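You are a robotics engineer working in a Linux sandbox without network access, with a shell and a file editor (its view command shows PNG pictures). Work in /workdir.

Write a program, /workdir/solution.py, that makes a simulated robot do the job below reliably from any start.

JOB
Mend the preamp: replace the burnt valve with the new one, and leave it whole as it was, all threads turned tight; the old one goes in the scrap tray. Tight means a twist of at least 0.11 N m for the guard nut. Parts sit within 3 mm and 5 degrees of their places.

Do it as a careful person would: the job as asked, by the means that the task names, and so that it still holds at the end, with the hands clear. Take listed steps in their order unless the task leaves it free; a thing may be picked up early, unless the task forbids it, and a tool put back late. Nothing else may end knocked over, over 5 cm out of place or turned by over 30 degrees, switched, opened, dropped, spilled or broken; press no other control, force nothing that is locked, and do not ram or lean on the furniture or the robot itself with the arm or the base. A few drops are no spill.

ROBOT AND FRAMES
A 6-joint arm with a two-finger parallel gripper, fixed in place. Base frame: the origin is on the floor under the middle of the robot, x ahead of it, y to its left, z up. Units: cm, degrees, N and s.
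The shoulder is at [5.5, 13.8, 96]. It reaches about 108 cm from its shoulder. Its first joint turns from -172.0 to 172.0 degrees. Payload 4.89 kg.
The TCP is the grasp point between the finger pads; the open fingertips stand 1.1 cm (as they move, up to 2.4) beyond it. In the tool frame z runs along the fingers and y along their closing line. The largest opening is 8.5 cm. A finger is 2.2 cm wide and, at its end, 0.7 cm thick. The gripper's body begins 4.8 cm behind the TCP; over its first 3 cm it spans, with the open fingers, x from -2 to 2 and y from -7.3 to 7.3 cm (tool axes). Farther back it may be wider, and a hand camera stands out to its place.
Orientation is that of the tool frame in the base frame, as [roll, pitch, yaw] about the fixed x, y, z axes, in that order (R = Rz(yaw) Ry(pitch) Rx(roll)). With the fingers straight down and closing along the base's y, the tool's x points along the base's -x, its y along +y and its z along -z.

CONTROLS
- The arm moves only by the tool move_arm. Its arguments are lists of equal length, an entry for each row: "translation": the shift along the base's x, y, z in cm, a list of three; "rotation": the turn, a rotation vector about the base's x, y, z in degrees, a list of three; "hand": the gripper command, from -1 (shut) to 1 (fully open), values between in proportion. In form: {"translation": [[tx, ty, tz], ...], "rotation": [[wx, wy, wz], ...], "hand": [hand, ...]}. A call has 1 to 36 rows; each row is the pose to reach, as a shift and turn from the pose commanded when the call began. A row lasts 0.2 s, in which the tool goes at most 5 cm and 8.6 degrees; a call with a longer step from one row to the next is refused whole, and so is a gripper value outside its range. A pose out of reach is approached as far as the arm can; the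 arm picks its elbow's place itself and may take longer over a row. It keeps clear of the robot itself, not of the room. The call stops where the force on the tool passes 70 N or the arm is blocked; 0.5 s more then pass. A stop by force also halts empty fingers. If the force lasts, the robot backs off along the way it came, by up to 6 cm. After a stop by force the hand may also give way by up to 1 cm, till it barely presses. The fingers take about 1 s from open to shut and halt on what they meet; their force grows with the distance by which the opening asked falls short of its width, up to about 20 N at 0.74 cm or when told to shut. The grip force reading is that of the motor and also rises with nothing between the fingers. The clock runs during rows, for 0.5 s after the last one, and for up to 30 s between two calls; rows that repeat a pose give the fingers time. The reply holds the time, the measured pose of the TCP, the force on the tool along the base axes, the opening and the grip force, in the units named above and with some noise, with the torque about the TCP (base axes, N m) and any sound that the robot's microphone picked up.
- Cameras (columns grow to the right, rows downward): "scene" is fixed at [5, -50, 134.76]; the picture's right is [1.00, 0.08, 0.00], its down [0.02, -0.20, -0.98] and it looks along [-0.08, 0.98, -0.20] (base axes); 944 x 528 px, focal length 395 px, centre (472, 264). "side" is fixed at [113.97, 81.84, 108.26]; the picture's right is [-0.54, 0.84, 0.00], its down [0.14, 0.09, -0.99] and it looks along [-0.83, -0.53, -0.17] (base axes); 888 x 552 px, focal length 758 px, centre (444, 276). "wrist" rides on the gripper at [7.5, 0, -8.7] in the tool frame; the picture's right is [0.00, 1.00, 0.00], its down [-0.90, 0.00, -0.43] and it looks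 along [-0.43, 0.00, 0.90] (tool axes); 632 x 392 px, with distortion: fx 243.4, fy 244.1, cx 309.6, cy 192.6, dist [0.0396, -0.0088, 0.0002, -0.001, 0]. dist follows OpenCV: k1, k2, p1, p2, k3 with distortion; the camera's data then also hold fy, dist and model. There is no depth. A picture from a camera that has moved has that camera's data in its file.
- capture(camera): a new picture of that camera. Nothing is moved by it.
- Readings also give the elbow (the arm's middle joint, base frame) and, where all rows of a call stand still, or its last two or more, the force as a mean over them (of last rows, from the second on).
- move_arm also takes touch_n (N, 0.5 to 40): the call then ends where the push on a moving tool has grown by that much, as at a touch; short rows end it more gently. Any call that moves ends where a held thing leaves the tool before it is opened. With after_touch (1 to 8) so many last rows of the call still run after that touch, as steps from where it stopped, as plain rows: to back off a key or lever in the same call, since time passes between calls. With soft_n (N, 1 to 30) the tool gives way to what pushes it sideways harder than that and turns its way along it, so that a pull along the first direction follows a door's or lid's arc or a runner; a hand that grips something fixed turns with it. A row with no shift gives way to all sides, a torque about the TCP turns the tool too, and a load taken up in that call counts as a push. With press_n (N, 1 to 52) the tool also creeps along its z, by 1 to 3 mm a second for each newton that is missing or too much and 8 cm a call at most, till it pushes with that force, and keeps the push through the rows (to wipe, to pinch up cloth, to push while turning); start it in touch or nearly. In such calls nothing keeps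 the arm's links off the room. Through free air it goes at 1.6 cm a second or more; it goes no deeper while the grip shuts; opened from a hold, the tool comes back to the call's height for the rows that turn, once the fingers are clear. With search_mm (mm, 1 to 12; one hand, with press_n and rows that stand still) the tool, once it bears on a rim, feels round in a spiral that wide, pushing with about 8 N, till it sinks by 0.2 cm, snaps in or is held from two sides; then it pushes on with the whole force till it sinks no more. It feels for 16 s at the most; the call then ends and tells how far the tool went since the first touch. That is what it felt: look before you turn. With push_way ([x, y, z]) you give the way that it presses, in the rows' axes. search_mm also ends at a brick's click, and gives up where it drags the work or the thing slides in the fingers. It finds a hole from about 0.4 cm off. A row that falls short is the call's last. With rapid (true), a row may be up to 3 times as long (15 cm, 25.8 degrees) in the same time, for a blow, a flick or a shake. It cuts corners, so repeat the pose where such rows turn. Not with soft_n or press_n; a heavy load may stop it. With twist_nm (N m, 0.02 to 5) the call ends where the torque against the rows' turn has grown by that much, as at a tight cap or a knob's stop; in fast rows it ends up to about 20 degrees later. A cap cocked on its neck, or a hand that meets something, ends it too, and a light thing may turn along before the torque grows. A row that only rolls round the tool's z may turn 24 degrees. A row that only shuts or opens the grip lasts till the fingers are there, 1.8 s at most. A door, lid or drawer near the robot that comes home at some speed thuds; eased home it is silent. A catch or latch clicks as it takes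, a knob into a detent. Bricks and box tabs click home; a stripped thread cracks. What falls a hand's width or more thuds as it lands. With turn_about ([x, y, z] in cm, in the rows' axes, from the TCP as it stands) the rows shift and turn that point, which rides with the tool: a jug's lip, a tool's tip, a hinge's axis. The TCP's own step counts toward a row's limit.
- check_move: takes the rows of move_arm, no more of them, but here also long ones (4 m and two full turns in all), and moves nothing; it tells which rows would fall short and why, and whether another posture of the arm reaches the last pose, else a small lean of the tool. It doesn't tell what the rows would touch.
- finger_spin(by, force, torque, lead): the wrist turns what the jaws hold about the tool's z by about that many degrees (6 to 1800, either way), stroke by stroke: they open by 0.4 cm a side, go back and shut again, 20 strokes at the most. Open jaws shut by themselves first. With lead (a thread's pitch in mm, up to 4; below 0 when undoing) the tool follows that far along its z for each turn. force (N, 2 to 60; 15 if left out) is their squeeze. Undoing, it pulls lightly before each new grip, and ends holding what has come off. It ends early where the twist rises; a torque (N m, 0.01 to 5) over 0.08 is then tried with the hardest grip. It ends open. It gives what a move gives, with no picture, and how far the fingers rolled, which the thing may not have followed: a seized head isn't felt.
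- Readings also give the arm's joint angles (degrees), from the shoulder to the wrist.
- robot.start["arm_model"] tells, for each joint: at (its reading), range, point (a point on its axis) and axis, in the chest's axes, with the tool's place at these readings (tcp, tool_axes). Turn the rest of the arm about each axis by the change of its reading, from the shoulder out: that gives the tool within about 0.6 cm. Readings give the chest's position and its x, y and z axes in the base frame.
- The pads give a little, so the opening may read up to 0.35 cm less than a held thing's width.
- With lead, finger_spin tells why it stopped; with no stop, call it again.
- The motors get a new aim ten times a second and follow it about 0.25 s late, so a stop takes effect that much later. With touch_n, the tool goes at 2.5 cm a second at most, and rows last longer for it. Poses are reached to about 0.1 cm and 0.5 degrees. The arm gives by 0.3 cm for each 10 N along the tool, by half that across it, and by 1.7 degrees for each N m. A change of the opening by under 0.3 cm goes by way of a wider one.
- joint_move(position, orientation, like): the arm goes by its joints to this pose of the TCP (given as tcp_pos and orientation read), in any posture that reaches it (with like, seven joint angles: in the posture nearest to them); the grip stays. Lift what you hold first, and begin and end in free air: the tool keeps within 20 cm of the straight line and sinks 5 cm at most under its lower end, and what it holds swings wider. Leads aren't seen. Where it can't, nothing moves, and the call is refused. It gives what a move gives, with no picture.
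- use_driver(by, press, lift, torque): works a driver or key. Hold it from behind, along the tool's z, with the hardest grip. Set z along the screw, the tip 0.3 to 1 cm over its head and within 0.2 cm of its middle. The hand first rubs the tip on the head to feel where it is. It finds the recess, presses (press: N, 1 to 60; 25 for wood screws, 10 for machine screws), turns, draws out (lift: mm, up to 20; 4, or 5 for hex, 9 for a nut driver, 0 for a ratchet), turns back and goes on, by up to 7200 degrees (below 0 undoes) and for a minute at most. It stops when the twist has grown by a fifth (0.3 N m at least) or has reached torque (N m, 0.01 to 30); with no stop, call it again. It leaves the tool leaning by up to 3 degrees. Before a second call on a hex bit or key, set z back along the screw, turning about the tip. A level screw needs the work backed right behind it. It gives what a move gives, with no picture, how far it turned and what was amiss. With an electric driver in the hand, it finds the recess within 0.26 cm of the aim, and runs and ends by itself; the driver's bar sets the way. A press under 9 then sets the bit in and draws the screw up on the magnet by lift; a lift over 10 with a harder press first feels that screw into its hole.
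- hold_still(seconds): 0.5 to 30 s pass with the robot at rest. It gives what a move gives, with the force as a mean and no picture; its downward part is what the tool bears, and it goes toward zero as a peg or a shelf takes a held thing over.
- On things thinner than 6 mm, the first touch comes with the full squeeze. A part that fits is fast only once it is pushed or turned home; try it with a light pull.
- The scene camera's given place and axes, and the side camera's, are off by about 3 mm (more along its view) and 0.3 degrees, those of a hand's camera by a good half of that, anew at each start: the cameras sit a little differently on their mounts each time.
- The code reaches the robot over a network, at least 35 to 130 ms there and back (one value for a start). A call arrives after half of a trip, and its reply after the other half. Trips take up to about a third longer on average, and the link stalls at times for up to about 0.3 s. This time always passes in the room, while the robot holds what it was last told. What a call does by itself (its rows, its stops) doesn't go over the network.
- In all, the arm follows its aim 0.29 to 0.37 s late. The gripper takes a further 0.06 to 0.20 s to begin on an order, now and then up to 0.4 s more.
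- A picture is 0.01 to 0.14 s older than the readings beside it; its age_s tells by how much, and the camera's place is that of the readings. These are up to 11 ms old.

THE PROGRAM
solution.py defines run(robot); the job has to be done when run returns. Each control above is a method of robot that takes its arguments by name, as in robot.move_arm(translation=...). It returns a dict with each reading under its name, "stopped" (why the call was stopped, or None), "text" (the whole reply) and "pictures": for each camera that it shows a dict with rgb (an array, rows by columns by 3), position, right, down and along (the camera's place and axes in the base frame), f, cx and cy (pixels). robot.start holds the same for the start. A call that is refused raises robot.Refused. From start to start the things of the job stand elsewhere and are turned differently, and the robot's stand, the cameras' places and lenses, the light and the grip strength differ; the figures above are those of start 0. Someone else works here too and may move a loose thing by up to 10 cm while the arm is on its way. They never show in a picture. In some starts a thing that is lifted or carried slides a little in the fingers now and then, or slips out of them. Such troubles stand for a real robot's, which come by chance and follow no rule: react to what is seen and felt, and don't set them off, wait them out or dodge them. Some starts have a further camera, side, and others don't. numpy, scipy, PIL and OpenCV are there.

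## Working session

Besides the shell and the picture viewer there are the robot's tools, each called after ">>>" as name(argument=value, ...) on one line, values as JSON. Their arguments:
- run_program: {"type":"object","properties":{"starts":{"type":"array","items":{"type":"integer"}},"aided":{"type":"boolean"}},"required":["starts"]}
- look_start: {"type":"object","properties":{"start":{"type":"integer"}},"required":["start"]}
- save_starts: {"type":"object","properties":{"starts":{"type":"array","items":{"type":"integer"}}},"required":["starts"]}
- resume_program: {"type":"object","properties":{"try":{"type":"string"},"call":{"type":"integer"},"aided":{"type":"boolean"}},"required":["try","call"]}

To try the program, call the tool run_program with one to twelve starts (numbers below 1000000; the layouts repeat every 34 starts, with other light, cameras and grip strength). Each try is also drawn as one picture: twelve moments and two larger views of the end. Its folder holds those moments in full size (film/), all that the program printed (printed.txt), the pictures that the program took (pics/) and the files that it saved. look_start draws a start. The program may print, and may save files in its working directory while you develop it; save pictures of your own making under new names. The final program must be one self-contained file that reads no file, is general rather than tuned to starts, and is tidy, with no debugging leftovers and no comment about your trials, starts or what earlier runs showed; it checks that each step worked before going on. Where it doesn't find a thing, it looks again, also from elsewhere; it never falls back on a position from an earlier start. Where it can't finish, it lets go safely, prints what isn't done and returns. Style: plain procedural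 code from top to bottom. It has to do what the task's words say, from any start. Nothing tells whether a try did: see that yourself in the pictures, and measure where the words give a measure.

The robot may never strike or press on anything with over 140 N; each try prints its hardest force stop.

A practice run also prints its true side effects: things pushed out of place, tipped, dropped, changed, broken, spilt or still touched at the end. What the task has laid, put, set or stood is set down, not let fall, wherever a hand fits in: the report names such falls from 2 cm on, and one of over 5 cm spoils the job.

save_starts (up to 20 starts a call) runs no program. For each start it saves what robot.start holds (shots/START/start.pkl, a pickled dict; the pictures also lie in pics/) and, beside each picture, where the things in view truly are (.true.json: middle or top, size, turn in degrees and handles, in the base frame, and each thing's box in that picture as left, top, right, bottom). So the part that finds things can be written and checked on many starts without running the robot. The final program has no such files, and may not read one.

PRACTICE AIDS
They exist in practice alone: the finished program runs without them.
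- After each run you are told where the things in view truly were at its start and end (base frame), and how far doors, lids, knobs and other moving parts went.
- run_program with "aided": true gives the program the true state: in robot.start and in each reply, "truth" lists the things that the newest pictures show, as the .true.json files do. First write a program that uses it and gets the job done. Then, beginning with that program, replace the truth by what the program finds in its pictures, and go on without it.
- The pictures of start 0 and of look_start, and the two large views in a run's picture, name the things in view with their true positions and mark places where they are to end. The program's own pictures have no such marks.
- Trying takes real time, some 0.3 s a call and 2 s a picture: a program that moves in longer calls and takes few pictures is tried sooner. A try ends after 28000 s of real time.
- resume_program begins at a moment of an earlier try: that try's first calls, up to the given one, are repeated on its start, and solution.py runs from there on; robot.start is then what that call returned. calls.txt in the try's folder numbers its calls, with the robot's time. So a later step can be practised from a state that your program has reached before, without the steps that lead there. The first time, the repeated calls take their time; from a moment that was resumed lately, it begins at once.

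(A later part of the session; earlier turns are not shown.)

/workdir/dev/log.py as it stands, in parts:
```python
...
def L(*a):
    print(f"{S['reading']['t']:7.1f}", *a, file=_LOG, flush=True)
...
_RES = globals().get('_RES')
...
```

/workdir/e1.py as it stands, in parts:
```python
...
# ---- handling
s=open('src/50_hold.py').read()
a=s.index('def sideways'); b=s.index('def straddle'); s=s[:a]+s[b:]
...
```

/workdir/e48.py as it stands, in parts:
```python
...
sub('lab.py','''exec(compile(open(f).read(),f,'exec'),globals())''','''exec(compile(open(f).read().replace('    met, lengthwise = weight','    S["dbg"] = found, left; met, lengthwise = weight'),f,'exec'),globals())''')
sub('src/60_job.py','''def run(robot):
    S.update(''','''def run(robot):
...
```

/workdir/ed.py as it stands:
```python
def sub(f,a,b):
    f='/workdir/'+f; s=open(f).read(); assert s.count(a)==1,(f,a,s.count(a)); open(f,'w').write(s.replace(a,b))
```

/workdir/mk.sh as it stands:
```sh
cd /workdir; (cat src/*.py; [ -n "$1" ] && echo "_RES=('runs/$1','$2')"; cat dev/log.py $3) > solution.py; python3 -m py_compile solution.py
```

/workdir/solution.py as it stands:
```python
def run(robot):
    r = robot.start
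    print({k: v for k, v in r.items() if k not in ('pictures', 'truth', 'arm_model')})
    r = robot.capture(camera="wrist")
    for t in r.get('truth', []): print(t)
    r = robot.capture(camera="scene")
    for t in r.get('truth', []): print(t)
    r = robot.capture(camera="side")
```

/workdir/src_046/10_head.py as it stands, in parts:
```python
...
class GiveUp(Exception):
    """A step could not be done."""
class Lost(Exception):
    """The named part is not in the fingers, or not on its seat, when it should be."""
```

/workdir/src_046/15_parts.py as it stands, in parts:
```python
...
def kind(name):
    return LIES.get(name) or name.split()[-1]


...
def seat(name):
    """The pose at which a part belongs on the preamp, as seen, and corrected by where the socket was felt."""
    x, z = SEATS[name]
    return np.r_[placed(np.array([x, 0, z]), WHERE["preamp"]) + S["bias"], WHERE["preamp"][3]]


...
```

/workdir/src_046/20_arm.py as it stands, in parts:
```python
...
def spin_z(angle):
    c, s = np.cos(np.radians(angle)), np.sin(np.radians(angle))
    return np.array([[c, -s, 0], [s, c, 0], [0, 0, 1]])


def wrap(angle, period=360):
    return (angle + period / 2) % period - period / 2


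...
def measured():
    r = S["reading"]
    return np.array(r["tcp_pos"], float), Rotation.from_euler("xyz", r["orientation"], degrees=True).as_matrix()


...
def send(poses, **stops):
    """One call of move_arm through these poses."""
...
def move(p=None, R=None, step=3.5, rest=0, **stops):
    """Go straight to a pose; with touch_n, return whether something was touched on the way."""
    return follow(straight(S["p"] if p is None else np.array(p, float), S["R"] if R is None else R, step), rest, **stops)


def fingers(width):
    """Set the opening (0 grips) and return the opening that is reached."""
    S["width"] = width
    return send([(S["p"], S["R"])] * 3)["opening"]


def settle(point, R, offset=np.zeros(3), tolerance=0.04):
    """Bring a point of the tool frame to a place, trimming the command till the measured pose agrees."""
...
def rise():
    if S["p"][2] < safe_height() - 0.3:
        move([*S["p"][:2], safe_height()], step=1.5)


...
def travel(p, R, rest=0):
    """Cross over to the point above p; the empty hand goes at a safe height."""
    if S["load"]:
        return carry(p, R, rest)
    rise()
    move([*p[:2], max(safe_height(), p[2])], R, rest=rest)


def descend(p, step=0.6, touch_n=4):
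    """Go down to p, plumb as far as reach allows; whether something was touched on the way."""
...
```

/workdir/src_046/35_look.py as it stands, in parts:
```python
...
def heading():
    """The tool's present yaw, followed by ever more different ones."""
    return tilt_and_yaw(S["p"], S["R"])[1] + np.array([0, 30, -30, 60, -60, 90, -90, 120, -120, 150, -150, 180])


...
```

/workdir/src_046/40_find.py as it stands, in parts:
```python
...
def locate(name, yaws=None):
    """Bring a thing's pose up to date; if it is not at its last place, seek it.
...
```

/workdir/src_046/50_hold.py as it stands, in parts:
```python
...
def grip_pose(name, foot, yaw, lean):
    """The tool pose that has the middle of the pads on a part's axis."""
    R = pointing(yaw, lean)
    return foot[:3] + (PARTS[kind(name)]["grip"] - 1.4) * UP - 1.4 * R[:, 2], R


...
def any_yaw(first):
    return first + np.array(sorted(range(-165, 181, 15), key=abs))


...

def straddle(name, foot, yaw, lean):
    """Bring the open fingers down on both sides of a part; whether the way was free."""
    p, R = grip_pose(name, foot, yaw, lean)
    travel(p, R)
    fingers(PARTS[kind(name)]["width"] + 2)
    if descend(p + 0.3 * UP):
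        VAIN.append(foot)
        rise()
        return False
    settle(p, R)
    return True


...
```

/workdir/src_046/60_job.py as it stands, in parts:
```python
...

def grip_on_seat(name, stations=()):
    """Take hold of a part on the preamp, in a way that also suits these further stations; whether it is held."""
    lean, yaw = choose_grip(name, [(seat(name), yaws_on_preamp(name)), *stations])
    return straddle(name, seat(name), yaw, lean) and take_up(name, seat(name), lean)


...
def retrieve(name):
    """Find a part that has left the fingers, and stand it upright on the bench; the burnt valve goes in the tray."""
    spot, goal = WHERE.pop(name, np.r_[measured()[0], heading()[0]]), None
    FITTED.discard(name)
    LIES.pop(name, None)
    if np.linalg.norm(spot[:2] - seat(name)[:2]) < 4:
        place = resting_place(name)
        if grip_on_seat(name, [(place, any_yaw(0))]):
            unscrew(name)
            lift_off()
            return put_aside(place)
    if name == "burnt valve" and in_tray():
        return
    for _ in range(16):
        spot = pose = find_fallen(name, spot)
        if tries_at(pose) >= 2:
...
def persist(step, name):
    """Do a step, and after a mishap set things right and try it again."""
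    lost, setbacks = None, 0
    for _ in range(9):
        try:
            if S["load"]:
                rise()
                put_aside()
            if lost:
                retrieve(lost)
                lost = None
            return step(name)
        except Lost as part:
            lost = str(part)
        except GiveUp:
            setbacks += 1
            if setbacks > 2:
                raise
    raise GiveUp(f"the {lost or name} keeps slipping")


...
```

```bash
cd /workdir && head -c 1500 runs/047_start26/printed.txt; ls runs/047_start26/pics; cat dev/drop.py; cp solution_046.bak solution.py; python3 - <<'E'
from PIL import Image
import glob
ims=[Image.open(f) for f in ['runs/046_start26/pics/104_wrist.png']+sorted(glob.glob('runs/047_start26/pics/*wrist.png'))[-1:]+['runs/046_start26/pics/124_wrist.png','runs/046_start26/pics/141_wrist.png']]
W=Image.new('RGB',(1264,784))
for i,m in enumerate(ims): W.paste(m,(632*(i%2),392*(i//2)))
W.save('pics/v.png')
E
```

```text
{'stopped': None, 'text': "t: 589.7\ntcp_pos: [76.04, 40.56, 94.74]\norientation: [179.7, -0.1, 160.5]\nforce: [0.3, 0.0, 0.0]\nmean force: [0.15, 0.19, -0.03]\ntorque: [0.04, -0.02, 0.0]\nopening: 8.5\ngrasp_force: 0.1\njoint angles: [20.4, 46.9, 0.0, 52.1, 99.0, 89.7, 40.0]\nelbow: [34.87, 11.44, 124.75]\njoints allow a turn about the tool's z of: [130.0, -210.0]\nchest position: [0.0, 0.0, 96.01]\nchest axes: [[1.0, 0.0, 0.0], [0.0, 1.0, 0.0], [0.0, 0.0, 1.0]]", 't': 589.7, 'tcp_pos': [76.04, 40.56, 94.74], 'orientation': [179.7, -0.1, 160.5], 'force': [0.3, 0.0, 0.0], 'mean force': [0.15, 0.19, -0.03], 'torque': [0.04, -0.02, 0.0], 'opening': 8.5, 'grasp_force': 0.1, 'joint angles': [20.4, 46.9, 0.0, 52.1, 99.0, 89.7, 40.0], 'elbow': [34.87, 11.44, 124.75], "joints allow a turn about the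 tool's z of": [130.0, -210.0], 'chest position': [0.0, 0.0, 96.01], 'chest axes': [[1.0, 0.0, 0.0], [0.0, 1.0, 0.0], [0.0, 0.0, 1.0]]}
{'name': 'valve preamp', 'centre': [72.6, 41.4, 81.6], 'size': [17.0, 8.8, 11.3], 'yaw': -20.0, 'tilt': 0, 'foot_top_z': [76.0, 87.3]}
{'name': 'valve shield', 'centre': [75.9, 40.5, 82.9], 'size': [2.9, 2.9, 5.8], 'yaw': -19.0, 'tilt': 3, 'foot_top_z': [79.9, 85.9]}
{'name': 'valve guard', 'centre': [75.5, 40.3, 84.0], 'size': [9.2, 4.8, 6.6], 'yaw': -27.0, 'tilt': 19, 'foot_top_z': [80.0, 88.1]}
{'name': 'new valve', 'centre': [83.4, 30.5, 79.2], 'size': [2.1, 2.1, 5.2], 'yaw': -66.0, 'tilt': 0, 'foot_top_z': [76.6, 81.8]}
{'name': 'guard nut', 'centre':140_wrist.json
140_wrist.png
141_scene.json
141_scene.png
142_side.json
142_side.png

# ---- dev: drops made by opening the fingers at a random moment of a carry
_rng = None; _D = dict(due=None, inside=0); _P = globals().get('_P', dict(nut=.3, guard=.3, shield=.3, valve=.4)); _SEEN = set()
_tu = take_up
def take_up(name, foot, lean):
    global _rng
    if _rng is None: _rng = np.random.default_rng(int(S['robot'].start['pictures']['wrist']['rgb'].sum()) + _SEED)
    r = _tu(name, foot, lean); key = (name, _D['step']); _D['due'] = None
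    if r and not _D['inside'] and key not in _SEEN:
        _SEEN.add(key)
        if _rng.random() < _P[kind(name)]: _D['due'] = _rng.uniform(2, 8); _D['t0'] = S['reading']['t'] + 1e6 * (kind(name) == 'nut' and _D['step'] == 'take_off')
    return r
_un = unscrew
def unscrew(name):
    _un(name)
    if kind(name) == 'nut': _D['t0'] = S['reading']['t'] + 1
_send = send
def send(poses, **stops):
    if S['load'] and _D['due'] is not None:
        t = S['reading']['t'] - _D['t0']; p = S['p']
        for k, (q, _) in enumerate(poses):
            t += max(.2, np.linalg.norm(q - p) / 2.5 * ('touch_n' in stops)); p = q
            if t > _D['due']:
                _D['due'] = None; w = PARTS[kind(S['load'])]['width']; rows = (poses + [poses[-1]] * 3)[:k + 3][-36:]
                note(S['robot'].move_arm(translation=[(p - S['p']).tolist() for p, _ in rows], rotation=[turn_vector(R @ S['R'].T).tolist() for _, R in rows],
                     hand=[-1.0] * (len(rows) - 3) + [(w + 1.2) / 4.25 - 1] * 3, **stops))
                L('!!! DROP', S['load'], 'at', (load_foot() - WHERE['preamp'][:3]) @ spin_z(WHERE['preamp'][3]))
                S['width'] = w + 1.2; _send([(S['p'], S['R'])] * 2); _send([(S['p'] + UP, S['R'])])
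                name, S['load'] = S['load'], None; S['width'] = 0
                raise Lost(name)
    return _send(poses, **stops)
_rt = retrieve
def retrieve(name):
    _D['inside'] = 1
    try: return _rt(name)
    finally: _D['inside'] = 0
_ps = persist
def persist(step, name):
    _D['step'] = step.__name__; _ps(step, name)
_SEED = 5
```

View /workdir/pics/v.png

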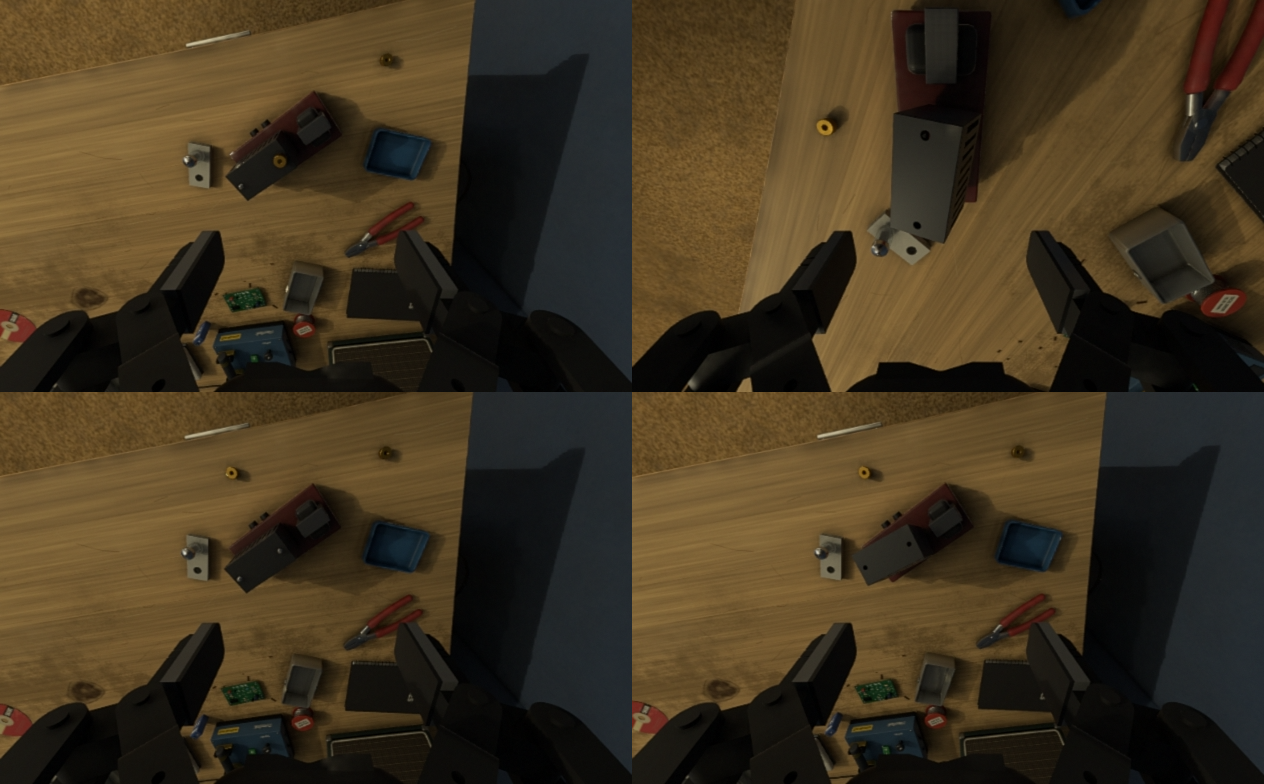

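```bash
cd /workdir && python3 - <<'E'
from ed import sub
sub('src/50_hold.py','''def straddle(name, foot, yaw, lean):
    """Bring the open fingers down on both sides of a part; whether the way was free."""
    p, R = grip_pose(name, foot, yaw, lean)
    travel(p, R)
    fingers(PARTS[kind(name)]["width"] + 2)
    if descend(p + 0.3 * UP):
        VAIN.append(foot)
        rise()
        return False
    settle(p, R)
    return True
''','''def straddle(name, foot, yaw, lean, cocked=False):
    """Bring the open fingers down on both sides of a part; whether the way was free.

    For a part that may sit cocked they open wider, and if need be come down to one side of it or the other.
    """
    p, R = grip_pose(name, foot, yaw, lean)
    for aside in (0, 1.3, -1.3) if cocked else (0,):
        travel(p + aside * R[:, 1], R)
        fingers(PARTS[kind(name)]["width"] + (3.7 if cocked else 2))
        if not descend(p + aside * R[:, 1] + 0.3 * UP) and not (aside and move(p + 0.3 * UP, step=0.2, touch_n=4)):
            settle(p, R)
            return True
        rise()
    VAIN.append(foot)
    return False
''')
sub('src/60_job.py','def grip_on_seat(name, stations=()):','def grip_on_seat(name, stations=(), cocked=False):')
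sub('src/60_job.py','return straddle(name, seat(name), yaw, lean) and take_up','return straddle(name, seat(name), yaw, lean, cocked) and take_up')
sub('src/60_job.py','if grip_on_seat(name, [(place, any_yaw(0))]):','if grip_on_seat(name, [(place, any_yaw(0))], cocked=name == "guard"):')
E
cat > dev/gdrop.py <<'E'

# ---- dev: repeated guard drops over the studs
_ps = persist
def _truth(n='valve guard'):
    r = S['robot'].capture(camera='scene')
    P = WHERE['preamp']
    return [(t['name'][6:], ((np.array(t['centre']) - P[:3]) @ spin_z(P[3])).round(1), round(wrap(t['yaw'] - P[3], 180)), t['tilt']) for t in r.get('truth', []) if t['name'] in (n, 'valve shield')]
def persist(step, name):
    if _RES and (step.__name__ + ':' + name) != _RES[1] or name != 'guard':
        return _ps(step, name)
    def nop(name): pass
    nop.__name__ = step.__name__
    _ps(nop, name)
    rng = np.random.default_rng(int(WHERE['preamp'][0] * 100) + _SEED)
    for k in range(_N):
        flag = [1]
        def drop(name):
            if not flag: return
            flag.pop(); locate('preamp')
            if not grip_on_seat(name): raise Lost(name)
            h = rng.uniform(2, 9); off = rng.uniform(-1, 1, 2) * ([.3, .7] if h < 7.6 else [1.5, 2])
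            move(S['p'] + h * UP, step=.6); move(S['p'] + spin_z(WHERE['preamp'][3]) @ [*off, 0], spin_z(rng.uniform(-8, 8)) @ S['R'], step=.6)
            S['load'] = None; S['width'] = 6; side = rng.uniform(-1, 1) * .5 * S['R'][:, 1]
            send([(S['p'] + j * (side + .6 * UP), S['R']) for j in (0, 1, 2, 3, 4)]); rise(); fingers(4.8)
            print(k, round(h, 1), off.round(1), _truth(), flush=True); L('DROP', k)
            raise Lost(name)
        t0 = S['reading']['t']
        _ps(drop, name)
        print('   off', round(S['reading']['t'] - t0), flush=True)
        _ps(put_on, name)
    raise GiveUp('test over')
_N, _SEED = 10, 0
E
./mk.sh 045_start170 take_off:guard dev/gdrop.py; grep -h "STEP take_off:guard" runs/045_start{170,171,172,173,174,175}/log.txt
```

```text
  552.6 === STEP take_off:guard call 93 real 596
  930.1 === STEP take_off:guard call 286 real 940
  534.0 === STEP take_off:guard call 96 real 576
  520.9 === STEP take_off:guard call 96 real 545
  531.9 === STEP take_off:guard call 95 real 588
  538.8 === STEP take_off:guard call 96 real 564
  597.8 === STEP take_off:guard call 116 real 675
```

>>> resume_program(try="045_start171", call=96, aided=true)

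```text
start 171: the program ran to its end; ended at 810 s after 163 calls; force stops 0; side effects: none; picture: runs/048_start171/film.png
truly, at the start (base frame, cm): valve preamp middle [71.0, 53.5, 81.6], turned -63.0 degrees; valve shield middle [72.9, 50.6, 82.8], turned -63.0 degrees; valve guard middle [72.9, 50.6, 83.2], turned -63.0 degrees; new valve middle [76.9, 33.8, 79.2], turned -48.0 degrees; guard nut middle [71.3, 53.8, 87.1], turned -63.0 degrees; guard nut middle [74.5, 47.4, 87.1], turned -63.0 degrees; scrap top [51.5, 51.1, 76.4], turned -52.0 degrees; scrap tray middle [51.5, 51.1, 77.1], turned -52.0 degrees
truly, at the end (base frame, cm): valve preamp middle [71.0, 53.5, 81.6], turned -63.0 degrees; valve shield middle [72.9, 50.6, 82.8], turned -63.0 degrees; valve guard middle [72.9, 50.6, 83.2], turned -63.0 degrees; new valve middle [76.9, 33.8, 79.2], turned -48.0 degrees; guard nut middle [82.8, 20.9, 76.6], turned 60.0 degrees; guard nut middle [55.4, 64.5, 76.6], turned 86.0 degrees; scrap top [51.5, 51.1, 76.4], turned -52.0 degrees
truly, parts that move: tool drawer slides from 0 (shut) to 320 (open) mm: 0 at the start, 0 to 0 on the way, 0 at the end; heat knob turns from 0 (shut) to 270 (open) degrees: 0 at the start, 0 to 0 on the way, 0 at the end
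   off 67
Stopped: the preamp was not found. Not done: take off the guard; take off the shield; take off the burnt valve; put on the new valve; put on the shield; put on the guard; put on the inner nut; put on the outer nut.
t 810.2 real 276
```

```bash
cd /workdir && python3 - <<'E'
from ed import sub
sub('src/60_job.py','''def retrieve(name):
    """Find a part that has left the fingers, and stand it upright on the bench; the burnt valve goes in the tray."""
    spot, goal = WHERE.pop(name, np.r_[measured()[0], heading()[0]]), None
''','''def retrieve(name, spot):
    """Find a part that was lost near a spot, and stand it upright on the bench; the burnt valve goes in the tray."""
    spot, goal = WHERE.pop(name, spot), None
''')
sub('src/60_job.py','lost, setbacks = None, 0','lost, spot, setbacks = None, None, 0')
sub('src/60_job.py','retrieve(lost)','retrieve(lost, spot)')
sub('src/60_job.py','''            lost = str(part)
        except GiveUp:
            setbacks += 1
''','''            lost, spot = str(part), np.r_[measured()[0], heading()[0]]
        except GiveUp:
            spot, setbacks = seat(lost or name), setbacks + 1
''')
sub('dev/gdrop.py','_N, _SEED = 10, 0','_N, _SEED = 5, 0')
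sub('dev/gdrop.py',"print(k, round(h, 1), off.round(1), _truth(), flush=True); L('DROP', k)","L('!!! DROP', k, round(h, 1), off.round(1), _truth())")
sub('dev/gdrop.py',"print('   off', round(S['reading']['t'] - t0), flush=True)","L('!!! OFF', round(S['reading']['t'] - t0))\n        if time.time() - _T0 > 1400: break")
E
./mk.sh "" "" dev/gdrop.py
```

```text
(no output)
```

>>> run_program(starts=[20,21,22,23,24,25,26,27,28,29,30,31], aided=true)

```text
start 20: the program ran to its end; ended at 1270 s after 506 calls; force stops 0; side effects: none; picture: runs/049_start20/film.png
truly, at the start (base frame, cm): valve preamp middle [68.7, 52.1, 81.6], turned -34.0 degrees; valve shield middle [71.8, 50.5, 82.8], turned -34.0 degrees; valve guard middle [71.8, 50.5, 83.2], turned -34.0 degrees; new valve middle [84.7, 39.2, 79.2], turned -11.0 degrees; guard nut middle [68.8, 52.5, 87.1], turned -34.0 degrees; guard nut middle [74.8, 48.5, 87.1], turned -34.0 degrees; scrap top [61.6, 69.6, 76.4], turned -35.0 degrees
truly, at the end (base frame, cm): valve preamp middle [68.7, 52.1, 81.6], turned -34.0 degrees; valve shield middle [71.8, 50.5, 82.8], turned -49.0 degrees; valve guard middle [71.8, 50.6, 83.2], turned -35.0 degrees; new valve middle [84.7, 39.2, 79.2], turned -11.0 degrees; guard nut middle [70.3, 40.0, 76.6], turned -13.0 degrees; guard nut middle [88.7, 25.6, 76.6], turned 98.0 degrees; scrap top [61.6, 69.6, 76.4], turned -35.0 degrees; valve holder middle [85.1, 41.4, 76.6], turned -11.0 degrees; scrap tray middle [61.6, 69.6, 77.1], turned -35.0 degrees; pliers middle [77.6, 81.3, 76.8], turned -17.0 degrees; tool drawer middle [80.9, 50.5, 62.3], slid to 0.0 (shut 0.0, open 32.0)
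truly, parts that move: tool drawer slides from 0 (shut) to 320 (open) mm: 0 at the start, 0 to 0 on the way, 0 at the end; cleaning cupboard door turns from 0 (shut) to 100 (open) degrees: 0 at the start, 0 to 0 on the way, 0 at the end
Stopped: test over. Not done: take off the guard; take off the shield; take off the burnt valve; put on the new valve; put on the shield; put on the guard; put on the inner nut; put on the outer nut.
t 1270.0 real 1407

start 21: the program ran to its end; ended at 1242 s after 460 calls; force stops 0; side effects: none; picture: runs/049_start21/film.png
truly, at the start (base frame, cm): valve preamp middle [61.2, 53.5, 81.6], turned -60.0 degrees; valve shield middle [63.3, 50.6, 82.8], turned -60.0 degrees; valve guard middle [63.3, 50.6, 83.2], turned -60.0 degrees; new valve middle [78.4, 41.4, 79.2], turned -59.0 degrees; guard nut middle [61.5, 53.8, 87.1], turned -60.0 degrees; guard nut middle [65.2, 47.5, 87.1], turned -60.0 degrees; scrap top [78.7, 61.6, 76.4], turned 51.0 degrees
truly, at the end (base frame, cm): valve preamp middle [61.2, 53.5, 81.6], turned -60.0 degrees; valve shield middle [63.4, 50.7, 82.8], turned -52.0 degrees; valve guard middle [63.3, 50.7, 83.2], turned -60.0 degrees; new valve middle [78.4, 41.4, 79.2], turned -59.0 degrees; guard nut middle [68.4, 38.6, 76.6], turned 19.0 degrees; guard nut middle [80.9, 27.7, 76.6], turned 90.0 degrees; scrap top [78.7, 61.6, 76.4], turned 51.0 degrees; scrap tray middle [78.7, 61.6, 77.1], turned 51.0 degrees; valve holder middle [80.3, 42.6, 76.6], turned -59.0 degrees; pliers middle [70.5, 81.3, 76.8], turned -17.0 degrees; tool drawer middle [73.9, 50.6, 62.3], slid to 0.0 (shut 0.0, open 32.0)
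truly, parts that move: tool drawer slides from 0 (shut) to 320 (open) mm: 0 at the start, 0 to 0 on the way, 0 at the end; heat knob turns from 0 (shut) to 270 (open) degrees: 0 at the start, 0 to 0 on the way, 0 at the end; cleaning cupboard door turns from 0 (shut) to 100 (open) degrees: 0 at the start, 0 to 0 on the way, 0 at the end
Stopped: test over. Not done: take off the guard; take off the shield; take off the burnt valve; put on the new valve; put on the shield; put on the guard; put on the inner nut; put on the outer nut.
t 1241.5 real 1376

start 22: the program ran to its end; ended at 1291 s after 478 calls; force stops 0; side effects: none; picture: runs/049_start22/film.png
truly, at the start (base frame, cm): valve preamp middle [73.7, 34.8, 81.6], turned -55.0 degrees; valve shield middle [76.0, 32.1, 82.8], turned -55.0 degrees; valve guard middle [76.0, 32.1, 83.2], turned -55.0 degrees; new valve middle [86.6, 41.8, 79.2], turned -64.0 degrees; guard nut middle [74.0, 35.1, 87.1], turned -55.0 degrees; guard nut middle [78.1, 29.2, 87.1], turned -55.0 degrees; scrap top [75.7, 57.0, 76.4], turned 177.0 degrees
truly, at the end (base frame, cm): valve preamp middle [73.7, 34.8, 81.6], turned -55.0 degrees; valve shield middle [76.1, 32.2, 82.8], turned -46.0 degrees; valve guard middle [76.0, 32.1, 83.2], turned -55.0 degrees; new valve middle [86.6, 41.8, 79.2], turned -64.0 degrees; guard nut middle [58.4, 47.7, 76.6], turned 92.0 degrees; guard nut middle [89.0, 19.2, 76.6], turned 87.0 degrees; scrap top [75.7, 57.0, 76.4], turned 177.0 degrees; valve holder middle [88.6, 42.8, 76.6], turned -64.0 degrees; scrap tray middle [75.7, 57.0, 77.1], turned 177.0 degrees; tool drawer middle [80.9, 43.5, 62.3], slid to 0.0 (shut 0.0, open 32.0)
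truly, parts that move: tool drawer slides from 0 (shut) to 320 (open) mm: 0 at the start, 0 to 0 on the way, 0 at the end
Stopped: test over. Not done: take off the guard; take off the shield; take off the burnt valve; put on the new valve; put on the shield; put on the guard; put on the inner nut; put on the outer nut.
t 1291.2 real 1444

start 23: the program ran to its end; ended at 1210 s after 509 calls; force stops 0; side effects: none; picture: runs/049_start23/film.png
truly, at the start (base frame, cm): valve preamp middle [76.5, 36.7, 81.6], turned -53.0 degrees; valve shield middle [78.9, 34.2, 82.8], turned -53.0 degrees; valve guard middle [78.9, 34.2, 83.2], turned -53.0 degrees; new valve middle [88.4, 20.9, 79.2], turned -19.0 degrees; guard nut middle [76.7, 37.0, 87.1], turned -53.0 degrees; guard nut middle [81.0, 31.3, 87.1], turned -53.0 degrees; scrap top [62.8, 50.7, 76.4], turned -21.0 degrees
truly, at the end (base frame, cm): valve preamp middle [76.5, 36.7, 81.6], turned -53.0 degrees; valve shield middle [78.9, 34.2, 82.8], turned -54.0 degrees; valve guard middle [78.9, 34.2, 83.2], turned -53.0 degrees; new valve middle [88.4, 20.9, 79.2], turned -19.0 degrees; guard nut middle [92.4, 7.6, 76.6], turned 77.0 degrees; guard nut middle [73.8, 25.2, 76.6], turned -31.0 degrees; scrap top [62.8, 50.7, 76.4], turned -21.0 degrees; valve holder middle [89.1, 22.9, 76.6], turned -19.0 degrees; scrap tray middle [62.8, 50.7, 77.1], turned -21.0 degrees; pliers middle [81.2, 63.6, 76.8], turned -17.0 degrees; tool drawer middle [84.5, 32.9, 62.3], slid to 0.0 (shut 0.0, open 32.0); open pedal shell middle [102.2, 59.1, 77.8], turned -69.0 degrees
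truly, parts that move: tool drawer slides from 0 (shut) to 320 (open) mm: 0 at the start, 0 to 0 on the way, 0 at the end; heat knob turns from 0 (shut) to 270 (open) degrees: 0 at the start, 0 to 0 on the way, 0 at the end; cleaning cupboard door turns from 0 (shut) to 100 (open) degrees: 0 at the start, 0 to 0 on the way, 0 at the end
Stopped: test over. Not done: take off the guard; take off the shield; take off the burnt valve; put on the new valve; put on the shield; put on the guard; put on the inner nut; put on the outer nut.
t 1209.5 real 1362

start 24: the program ran to its end; ended at 1438 s after 562 calls; force stops 0; side effects: none; picture: runs/049_start24/film.png
truly, at the start (base frame, cm): valve preamp middle [81.5, 42.7, 81.6], turned -39.0 degrees; valve shield middle [84.5, 40.8, 82.8], turned -39.0 degrees; valve guard middle [84.5, 40.8, 83.2], turned -39.0 degrees; new valve middle [85.6, 24.2, 79.2], turned -22.0 degrees; guard nut middle [81.7, 43.1, 87.1], turned -39.0 degrees; guard nut middle [87.3, 38.5, 87.1], turned -39.0 degrees; scrap top [71.3, 60.5, 76.4], turned -46.0 degrees
truly, at the end (base frame, cm): valve preamp middle [81.6, 42.7, 81.6], turned -39.0 degrees; valve shield middle [84.5, 40.8, 82.8], turned -39.0 degrees; valve guard middle [59.3, 52.5, 79.3], turned -39.0 degrees; new valve middle [85.6, 24.2, 79.2], turned -22.0 degrees; guard nut middle [64.0, 42.8, 76.6], turned 12.0 degrees; guard nut middle [71.4, 35.8, 76.6], turned 114.0 degrees; scrap top [71.3, 60.5, 76.4], turned -46.0 degrees; scrap tray middle [71.3, 60.5, 77.1], turned -46.0 degrees; pliers middle [84.7, 67.1, 76.8], turned -17.0 degrees
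truly, parts that move: tool drawer slides from 0 (shut) to 320 (open) mm: 0 at the start, 0 to 0 on the way, 0 at the end; cleaning cupboard door turns from 0 (shut) to 100 (open) degrees: 0 at the start, 0 to 0 on the way, 0 at the end
Stopped: test over. Not done: take off the guard; take off the shield; take off the burnt valve; put on the new valve; put on the shield; put on the guard; put on the inner nut; put on the outer nut.
t 1438.4 real 1539

start 25: the program ran to its end; ended at 1205 s after 462 calls; force stops 0; side effects: none; picture: runs/049_start25/film.png
truly, at the start (base frame, cm): valve preamp middle [69.0, 50.0, 81.6], turned -17.0 degrees; valve shield middle [72.4, 49.3, 82.8], turned -17.0 degrees; valve guard middle [72.4, 49.3, 83.2], turned -17.0 degrees; new valve middle [80.8, 37.9, 79.2], turned -42.0 degrees; guard nut middle [69.0, 50.4, 87.1], turned -17.0 degrees; guard nut middle [75.8, 48.3, 87.1], turned -17.0 degrees; scrap top [54.7, 65.8, 76.4], turned -62.0 degrees
truly, at the end (base frame, cm): valve preamp middle [68.9, 50.0, 81.6], turned -17.0 degrees; valve shield middle [72.4, 49.3, 82.8], turned -3.0 degrees; valve guard middle [72.4, 49.2, 83.2], turned -18.0 degrees; new valve middle [80.8, 37.9, 79.2], turned -42.0 degrees; guard nut middle [50.4, 55.8, 76.6], turned 133.0 degrees; guard nut middle [67.9, 38.8, 76.6], turned 116.0 degrees; scrap top [54.7, 65.8, 76.4], turned -62.0 degrees; valve holder middle [82.3, 39.5, 76.6], turned -42.0 degrees; scrap tray middle [54.7, 65.8, 77.1], turned -62.0 degrees; pliers middle [74.1, 77.7, 76.8], turned -17.0 degrees; tool drawer middle [77.4, 47.0, 62.3], slid to 0.0 (shut 0.0, open 32.0); open pedal shell middle [95.1, 73.2, 77.8], turned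 -69.0 degrees
truly, parts that move: tool drawer slides from 0 (shut) to 320 (open) mm: 0 at the start, 0 to 0 on the way, 0 at the end; heat knob turns from 0 (shut) to 270 (open) degrees: 0 at the start, 0 to 0 on the way, 0 at the end; cleaning cupboard door turns from 0 (shut) to 100 (open) degrees: 0 at the start, 0 to 0 on the way, 0 at the end
Stopped: test over. Not done: take off the guard; take off the shield; take off the burnt valve; put on the new valve; put on the shield; put on the guard; put on the inner nut; put on the outer nut.
t 1204.6 real 1379

start 26: the program ran to its end; ended at 1274 s after 491 calls; force stops 0; side effects: none; picture: runs/049_start26/film.png
truly, at the start (base frame, cm): valve preamp middle [72.6, 41.4, 81.6], turned -20.0 degrees; valve shield middle [76.0, 40.6, 82.8], turned -20.0 degrees; valve guard middle [76.0, 40.6, 83.2], turned -20.0 degrees; new valve middle [83.4, 30.5, 79.2], turned -66.0 degrees; guard nut middle [72.6, 41.8, 87.1], turned -20.0 degrees; guard nut middle [79.4, 39.3, 87.1], turned -20.0 degrees; scrap top [63.8, 58.5, 76.4], turned -67.0 degrees
truly, at the end (base frame, cm): valve preamp middle [72.6, 41.4, 81.6], turned -20.0 degrees; valve shield middle [76.0, 40.5, 82.8], turned -21.0 degrees; valve guard middle [88.6, 17.0, 79.3], turned 160.0 degrees; new valve middle [83.4, 30.5, 79.2], turned -66.0 degrees; guard nut middle [54.0, 47.5, 76.6], turned 126.0 degrees; guard nut middle [69.5, 29.5, 76.6], turned 124.0 degrees; scrap top [63.2, 58.3, 76.4], turned -64.0 degrees; valve holder middle [85.4, 31.4, 76.6], turned -66.0 degrees
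truly, parts that move: tool drawer slides from 0 (shut) to 320 (open) mm: 0 at the start, 0 to 0 on the way, 0 at the end; heat knob turns from 0 (shut) to 270 (open) degrees: 0 at the start, 0 to 0 on the way, 0 at the end; cleaning cupboard door turns from 0 (shut) to 100 (open) degrees: 0 at the start, 0 to 0 on the way, 0 at the end
Stopped: test over. Not done: take off the guard; take off the shield; take off the burnt valve; put on the new valve; put on the shield; put on the guard; put on the inner nut; put on the outer nut.
t 1273.5 real 1431

start 27: the program ran to its end; ended at 1222 s after 454 calls; force stops 0; side effects: none; picture: runs/049_start27/film.png
truly, at the start (base frame, cm): valve preamp middle [75.2, 40.5, 81.6], turned -82.0 degrees; valve shield middle [76.0, 37.1, 82.8], turned -82.0 degrees; valve guard middle [76.0, 37.1, 83.2], turned -82.0 degrees; new valve middle [92.8, 37.4, 79.2], turned -43.0 degrees; guard nut middle [75.5, 40.7, 87.1], turned -82.0 degrees; guard nut middle [76.5, 33.6, 87.1], turned -82.0 degrees; scrap top [63.1, 59.4, 76.4], turned -81.0 degrees
truly, at the end (base frame, cm): valve preamp middle [75.2, 40.5, 81.6], turned -82.0 degrees; valve shield middle [75.9, 37.1, 82.9], turned -82.0 degrees; valve guard middle [90.1, 21.2, 79.3], turned -82.0 degrees; new valve middle [92.8, 37.4, 79.2], turned -43.0 degrees; guard nut middle [61.9, 41.0, 76.6], turned 36.0 degrees; guard nut middle [60.9, 46.0, 76.6], turned 61.0 degrees; scrap top [63.1, 59.4, 76.4], turned -81.0 degrees; valve holder middle [94.3, 39.0, 76.6], turned -43.0 degrees
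truly, parts that move: tool drawer slides from 0 (shut) to 320 (open) mm: 0 at the start, 0 to 0 on the way, 0 at the end
Stopped: test over. Not done: take off the guard; take off the shield; take off the burnt valve; put on the new valve; put on the shield; put on the guard; put on the inner nut; put on the outer nut.
t 1221.8 real 1457

start 28: the program ran to its end; ended at 1206 s after 489 calls; force stops 0; side effects: none; picture: runs/049_start28/film.png
truly, at the start (base frame, cm): valve preamp middle [75.4, 48.5, 81.6], turned -60.0 degrees; valve shield middle [77.5, 45.6, 82.8], turned -60.0 degrees; valve guard middle [77.5, 45.6, 83.2], turned -60.0 degrees; new valve middle [86.1, 36.3, 79.2], turned -62.0 degrees; guard nut middle [75.7, 48.7, 87.1], turned -60.0 degrees; guard nut middle [79.3, 42.5, 87.1], turned -60.0 degrees; scrap top [67.0, 67.1, 76.4], turned -61.0 degrees
truly, at the end (base frame, cm): valve preamp middle [75.4, 48.5, 81.6], turned -60.0 degrees; valve shield middle [77.5, 45.7, 82.8], turned -44.0 degrees; valve guard middle [57.2, 59.5, 79.3], turned -60.0 degrees; new valve middle [86.1, 36.3, 79.2], turned -62.0 degrees; guard nut middle [89.6, 24.1, 76.6], turned 99.0 degrees; guard nut middle [64.6, 48.1, 76.6], turned -40.0 degrees; scrap top [67.0, 67.1, 76.4], turned -61.0 degrees; scrap tray middle [67.0, 67.1, 77.1], turned -61.0 degrees; pliers middle [81.2, 77.7, 76.8], turned -17.0 degrees
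truly, parts that move: tool drawer slides from 0 (shut) to 320 (open) mm: 0 at the start, 0 to 0 on the way, 0 at the end; cleaning cupboard door turns from 0 (shut) to 100 (open) degrees: 0 at the start, 0 to 0 on the way, 0 at the end
Stopped: test over. Not done: take off the guard; take off the shield; take off the burnt valve; put on the new valve; put on the shield; put on the guard; put on the inner nut; put on the outer nut.
t 1205.8 real 1435

start 29: the program ran to its end; ended at 1309 s after 517 calls; force stops 0; side effects: none; picture: runs/049_start29/film.png
truly, at the start (base frame, cm): valve preamp middle [69.7, 41.8, 81.6], turned -71.0 degrees; valve shield middle [71.2, 38.6, 82.8], turned -71.0 degrees; valve guard middle [71.2, 38.6, 83.2], turned -71.0 degrees; new valve middle [85.8, 36.4, 79.2], turned -49.0 degrees; guard nut middle [70.1, 42.0, 87.1], turned -71.0 degrees; guard nut middle [72.4, 35.2, 87.1], turned -71.0 degrees; scrap top [60.6, 64.7, 76.4], turned -37.0 degrees; scrap tray middle [60.6, 64.7, 77.1], turned -37.0 degrees
truly, at the end (base frame, cm): valve preamp middle [69.7, 41.8, 81.6], turned -71.0 degrees; valve shield middle [71.2, 38.5, 82.8], turned -77.0 degrees; valve guard middle [82.1, 23.1, 79.3], turned -71.0 degrees; new valve middle [85.8, 36.4, 79.2], turned -49.0 degrees; guard nut middle [50.7, 54.6, 76.6], turned 68.0 degrees; guard nut middle [54.3, 46.0, 76.6], turned 76.0 degrees; scrap top [60.6, 64.7, 76.4], turned -37.0 degrees; valve holder middle [87.5, 37.9, 76.6], turned -49.0 degrees
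truly, parts that move: tool drawer slides from 0 (shut) to 320 (open) mm: 0 at the start, 0 to 0 on the way, 0 at the end
Stopped: test over. Not done: take off the guard; take off the shield; take off the burnt valve; put on the new valve; put on the shield; put on the guard; put on the inner nut; put on the outer nut.
t 1308.9 real 1481

start 30: the program ran to its end; ended at 1233 s after 501 calls; force stops 0; side effects: none; picture: runs/049_start30/film.png
truly, at the start (base frame, cm): valve preamp middle [66.7, 54.6, 81.6], turned -39.0 degrees; valve shield middle [69.7, 52.7, 82.8], turned -39.0 degrees; valve guard middle [69.7, 52.7, 83.2], turned -39.0 degrees; new valve middle [65.4, 34.6, 79.2], turned -55.0 degrees; guard nut middle [66.9, 55.0, 87.1], turned -39.0 degrees; guard nut middle [72.5, 50.5, 87.1], turned -39.0 degrees; scrap top [49.3, 66.5, 76.4], turned -58.0 degrees
truly, at the end (base frame, cm): valve preamp middle [66.7, 54.6, 81.6], turned -39.0 degrees; valve shield middle [69.7, 52.7, 82.8], turned -54.0 degrees; valve guard middle [69.7, 52.8, 83.2], turned -39.0 degrees; new valve middle [65.4, 34.6, 79.2], turned -55.0 degrees; guard nut middle [77.8, 41.3, 76.6], turned 94.0 degrees; guard nut middle [55.6, 46.3, 76.6], turned 102.0 degrees; scrap top [49.3, 66.5, 76.4], turned -58.0 degrees; valve holder middle [67.2, 35.9, 76.6], turned -55.0 degrees; scrap tray middle [49.3, 66.5, 77.1], turned -58.0 degrees; pliers middle [67.0, 77.7, 76.8], turned -17.0 degrees; open pedal shell middle [88.0, 73.2, 77.8], turned -69.0 degrees; tool drawer middle [70.3, 47.0, 62.3], slid to 0.0 (shut 0.0, open 32.0); pedal circuit board middle [100.1, 64.7, 77.0], turned -41.0 degrees
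truly, parts that move: tool drawer slides from 0 (shut) to 320 (open) mm: 0 at the start, 0 to 0 on the way, 0 at the end; heat knob turns from 0 (shut) to 270 (open) degrees: 0 at the start, 0 to 0 on the way, 0 at the end; cleaning cupboard door turns from 0 (shut) to 100 (open) degrees: 0 at the start, 0 to 0 on the way, 0 at the end; soldering station switch turns from -12 (shut) to 12 (open) degrees: -12 at the start, -12 to -12 on the way, -12 at the end
Stopped: test over. Not done: take off the guard; take off the shield; take off the burnt valve; put on the new valve; put on the shield; put on the guard; put on the inner nut; put on the outer nut.
t 1232.8 real 1471

start 31: the program ran to its end; ended at 1277 s after 474 calls; force stops 0; side effects: none; picture: runs/049_start31/film.png
truly, at the start (base frame, cm): valve preamp middle [70.4, 51.6, 81.6], turned -13.0 degrees; valve shield middle [73.9, 51.3, 82.8], turned -13.0 degrees; valve guard middle [73.9, 51.3, 83.2], turned -13.0 degrees; new valve middle [69.6, 31.5, 79.2], turned -63.0 degrees; guard nut middle [70.4, 52.1, 87.1], turned -13.0 degrees; guard nut middle [77.4, 50.4, 87.1], turned -13.0 degrees; scrap top [53.5, 59.5, 76.4], turned -38.0 degrees; scrap tray middle [53.5, 59.5, 77.1], turned -38.0 degrees
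truly, at the end (base frame, cm): valve preamp middle [70.4, 51.6, 81.6], turned -13.0 degrees; valve shield middle [73.9, 51.2, 82.8], turned -8.0 degrees; valve guard middle [73.9, 51.2, 83.2], turned -13.0 degrees; new valve middle [69.6, 31.5, 79.2], turned -63.0 degrees; guard nut middle [82.5, 25.8, 76.6], turned 117.0 degrees; guard nut middle [59.1, 41.3, 76.6], turned 130.0 degrees; scrap top [53.5, 59.5, 76.4], turned -38.0 degrees; valve holder middle [71.6, 32.5, 76.6], turned -63.0 degrees; scrap tray middle [53.5, 59.5, 77.1], turned -38.0 degrees; pliers middle [70.5, 74.2, 76.8], turned -17.0 degrees; open pedal shell middle [91.5, 69.7, 77.8], turned -69.0 degrees; pedal circuit board middle [103.6, 61.2, 77.0], turned -41.0 degrees; tool drawer middle [73.9, 43.5, 62.3], slid to 0.0 (shut 0.0, open 32.0)
truly, parts that move: tool drawer slides from 0 (shut) to 320 (open) mm: 0 at the start, 0 to 0 on the way, 0 at the end; cleaning cupboard door turns from 0 (shut) to 100 (open) degrees: 0 at the start, 0 to 0 on the way, 0 at the end; heat knob turns from 0 (shut) to 270 (open) degrees: 0 at the start, 0 to 0 on the way, 0 at the end; soldering station switch turns from -12 (shut) to 12 (open) degrees: -12 at the start, -12 to -12 on the way, -12 at the end
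Stopped: test over. Not done: take off the guard; take off the shield; take off the burnt valve; put on the new valve; put on the shield; put on the guard; put on the inner nut; put on the outer nut.
t 1276.7 real 1417
```

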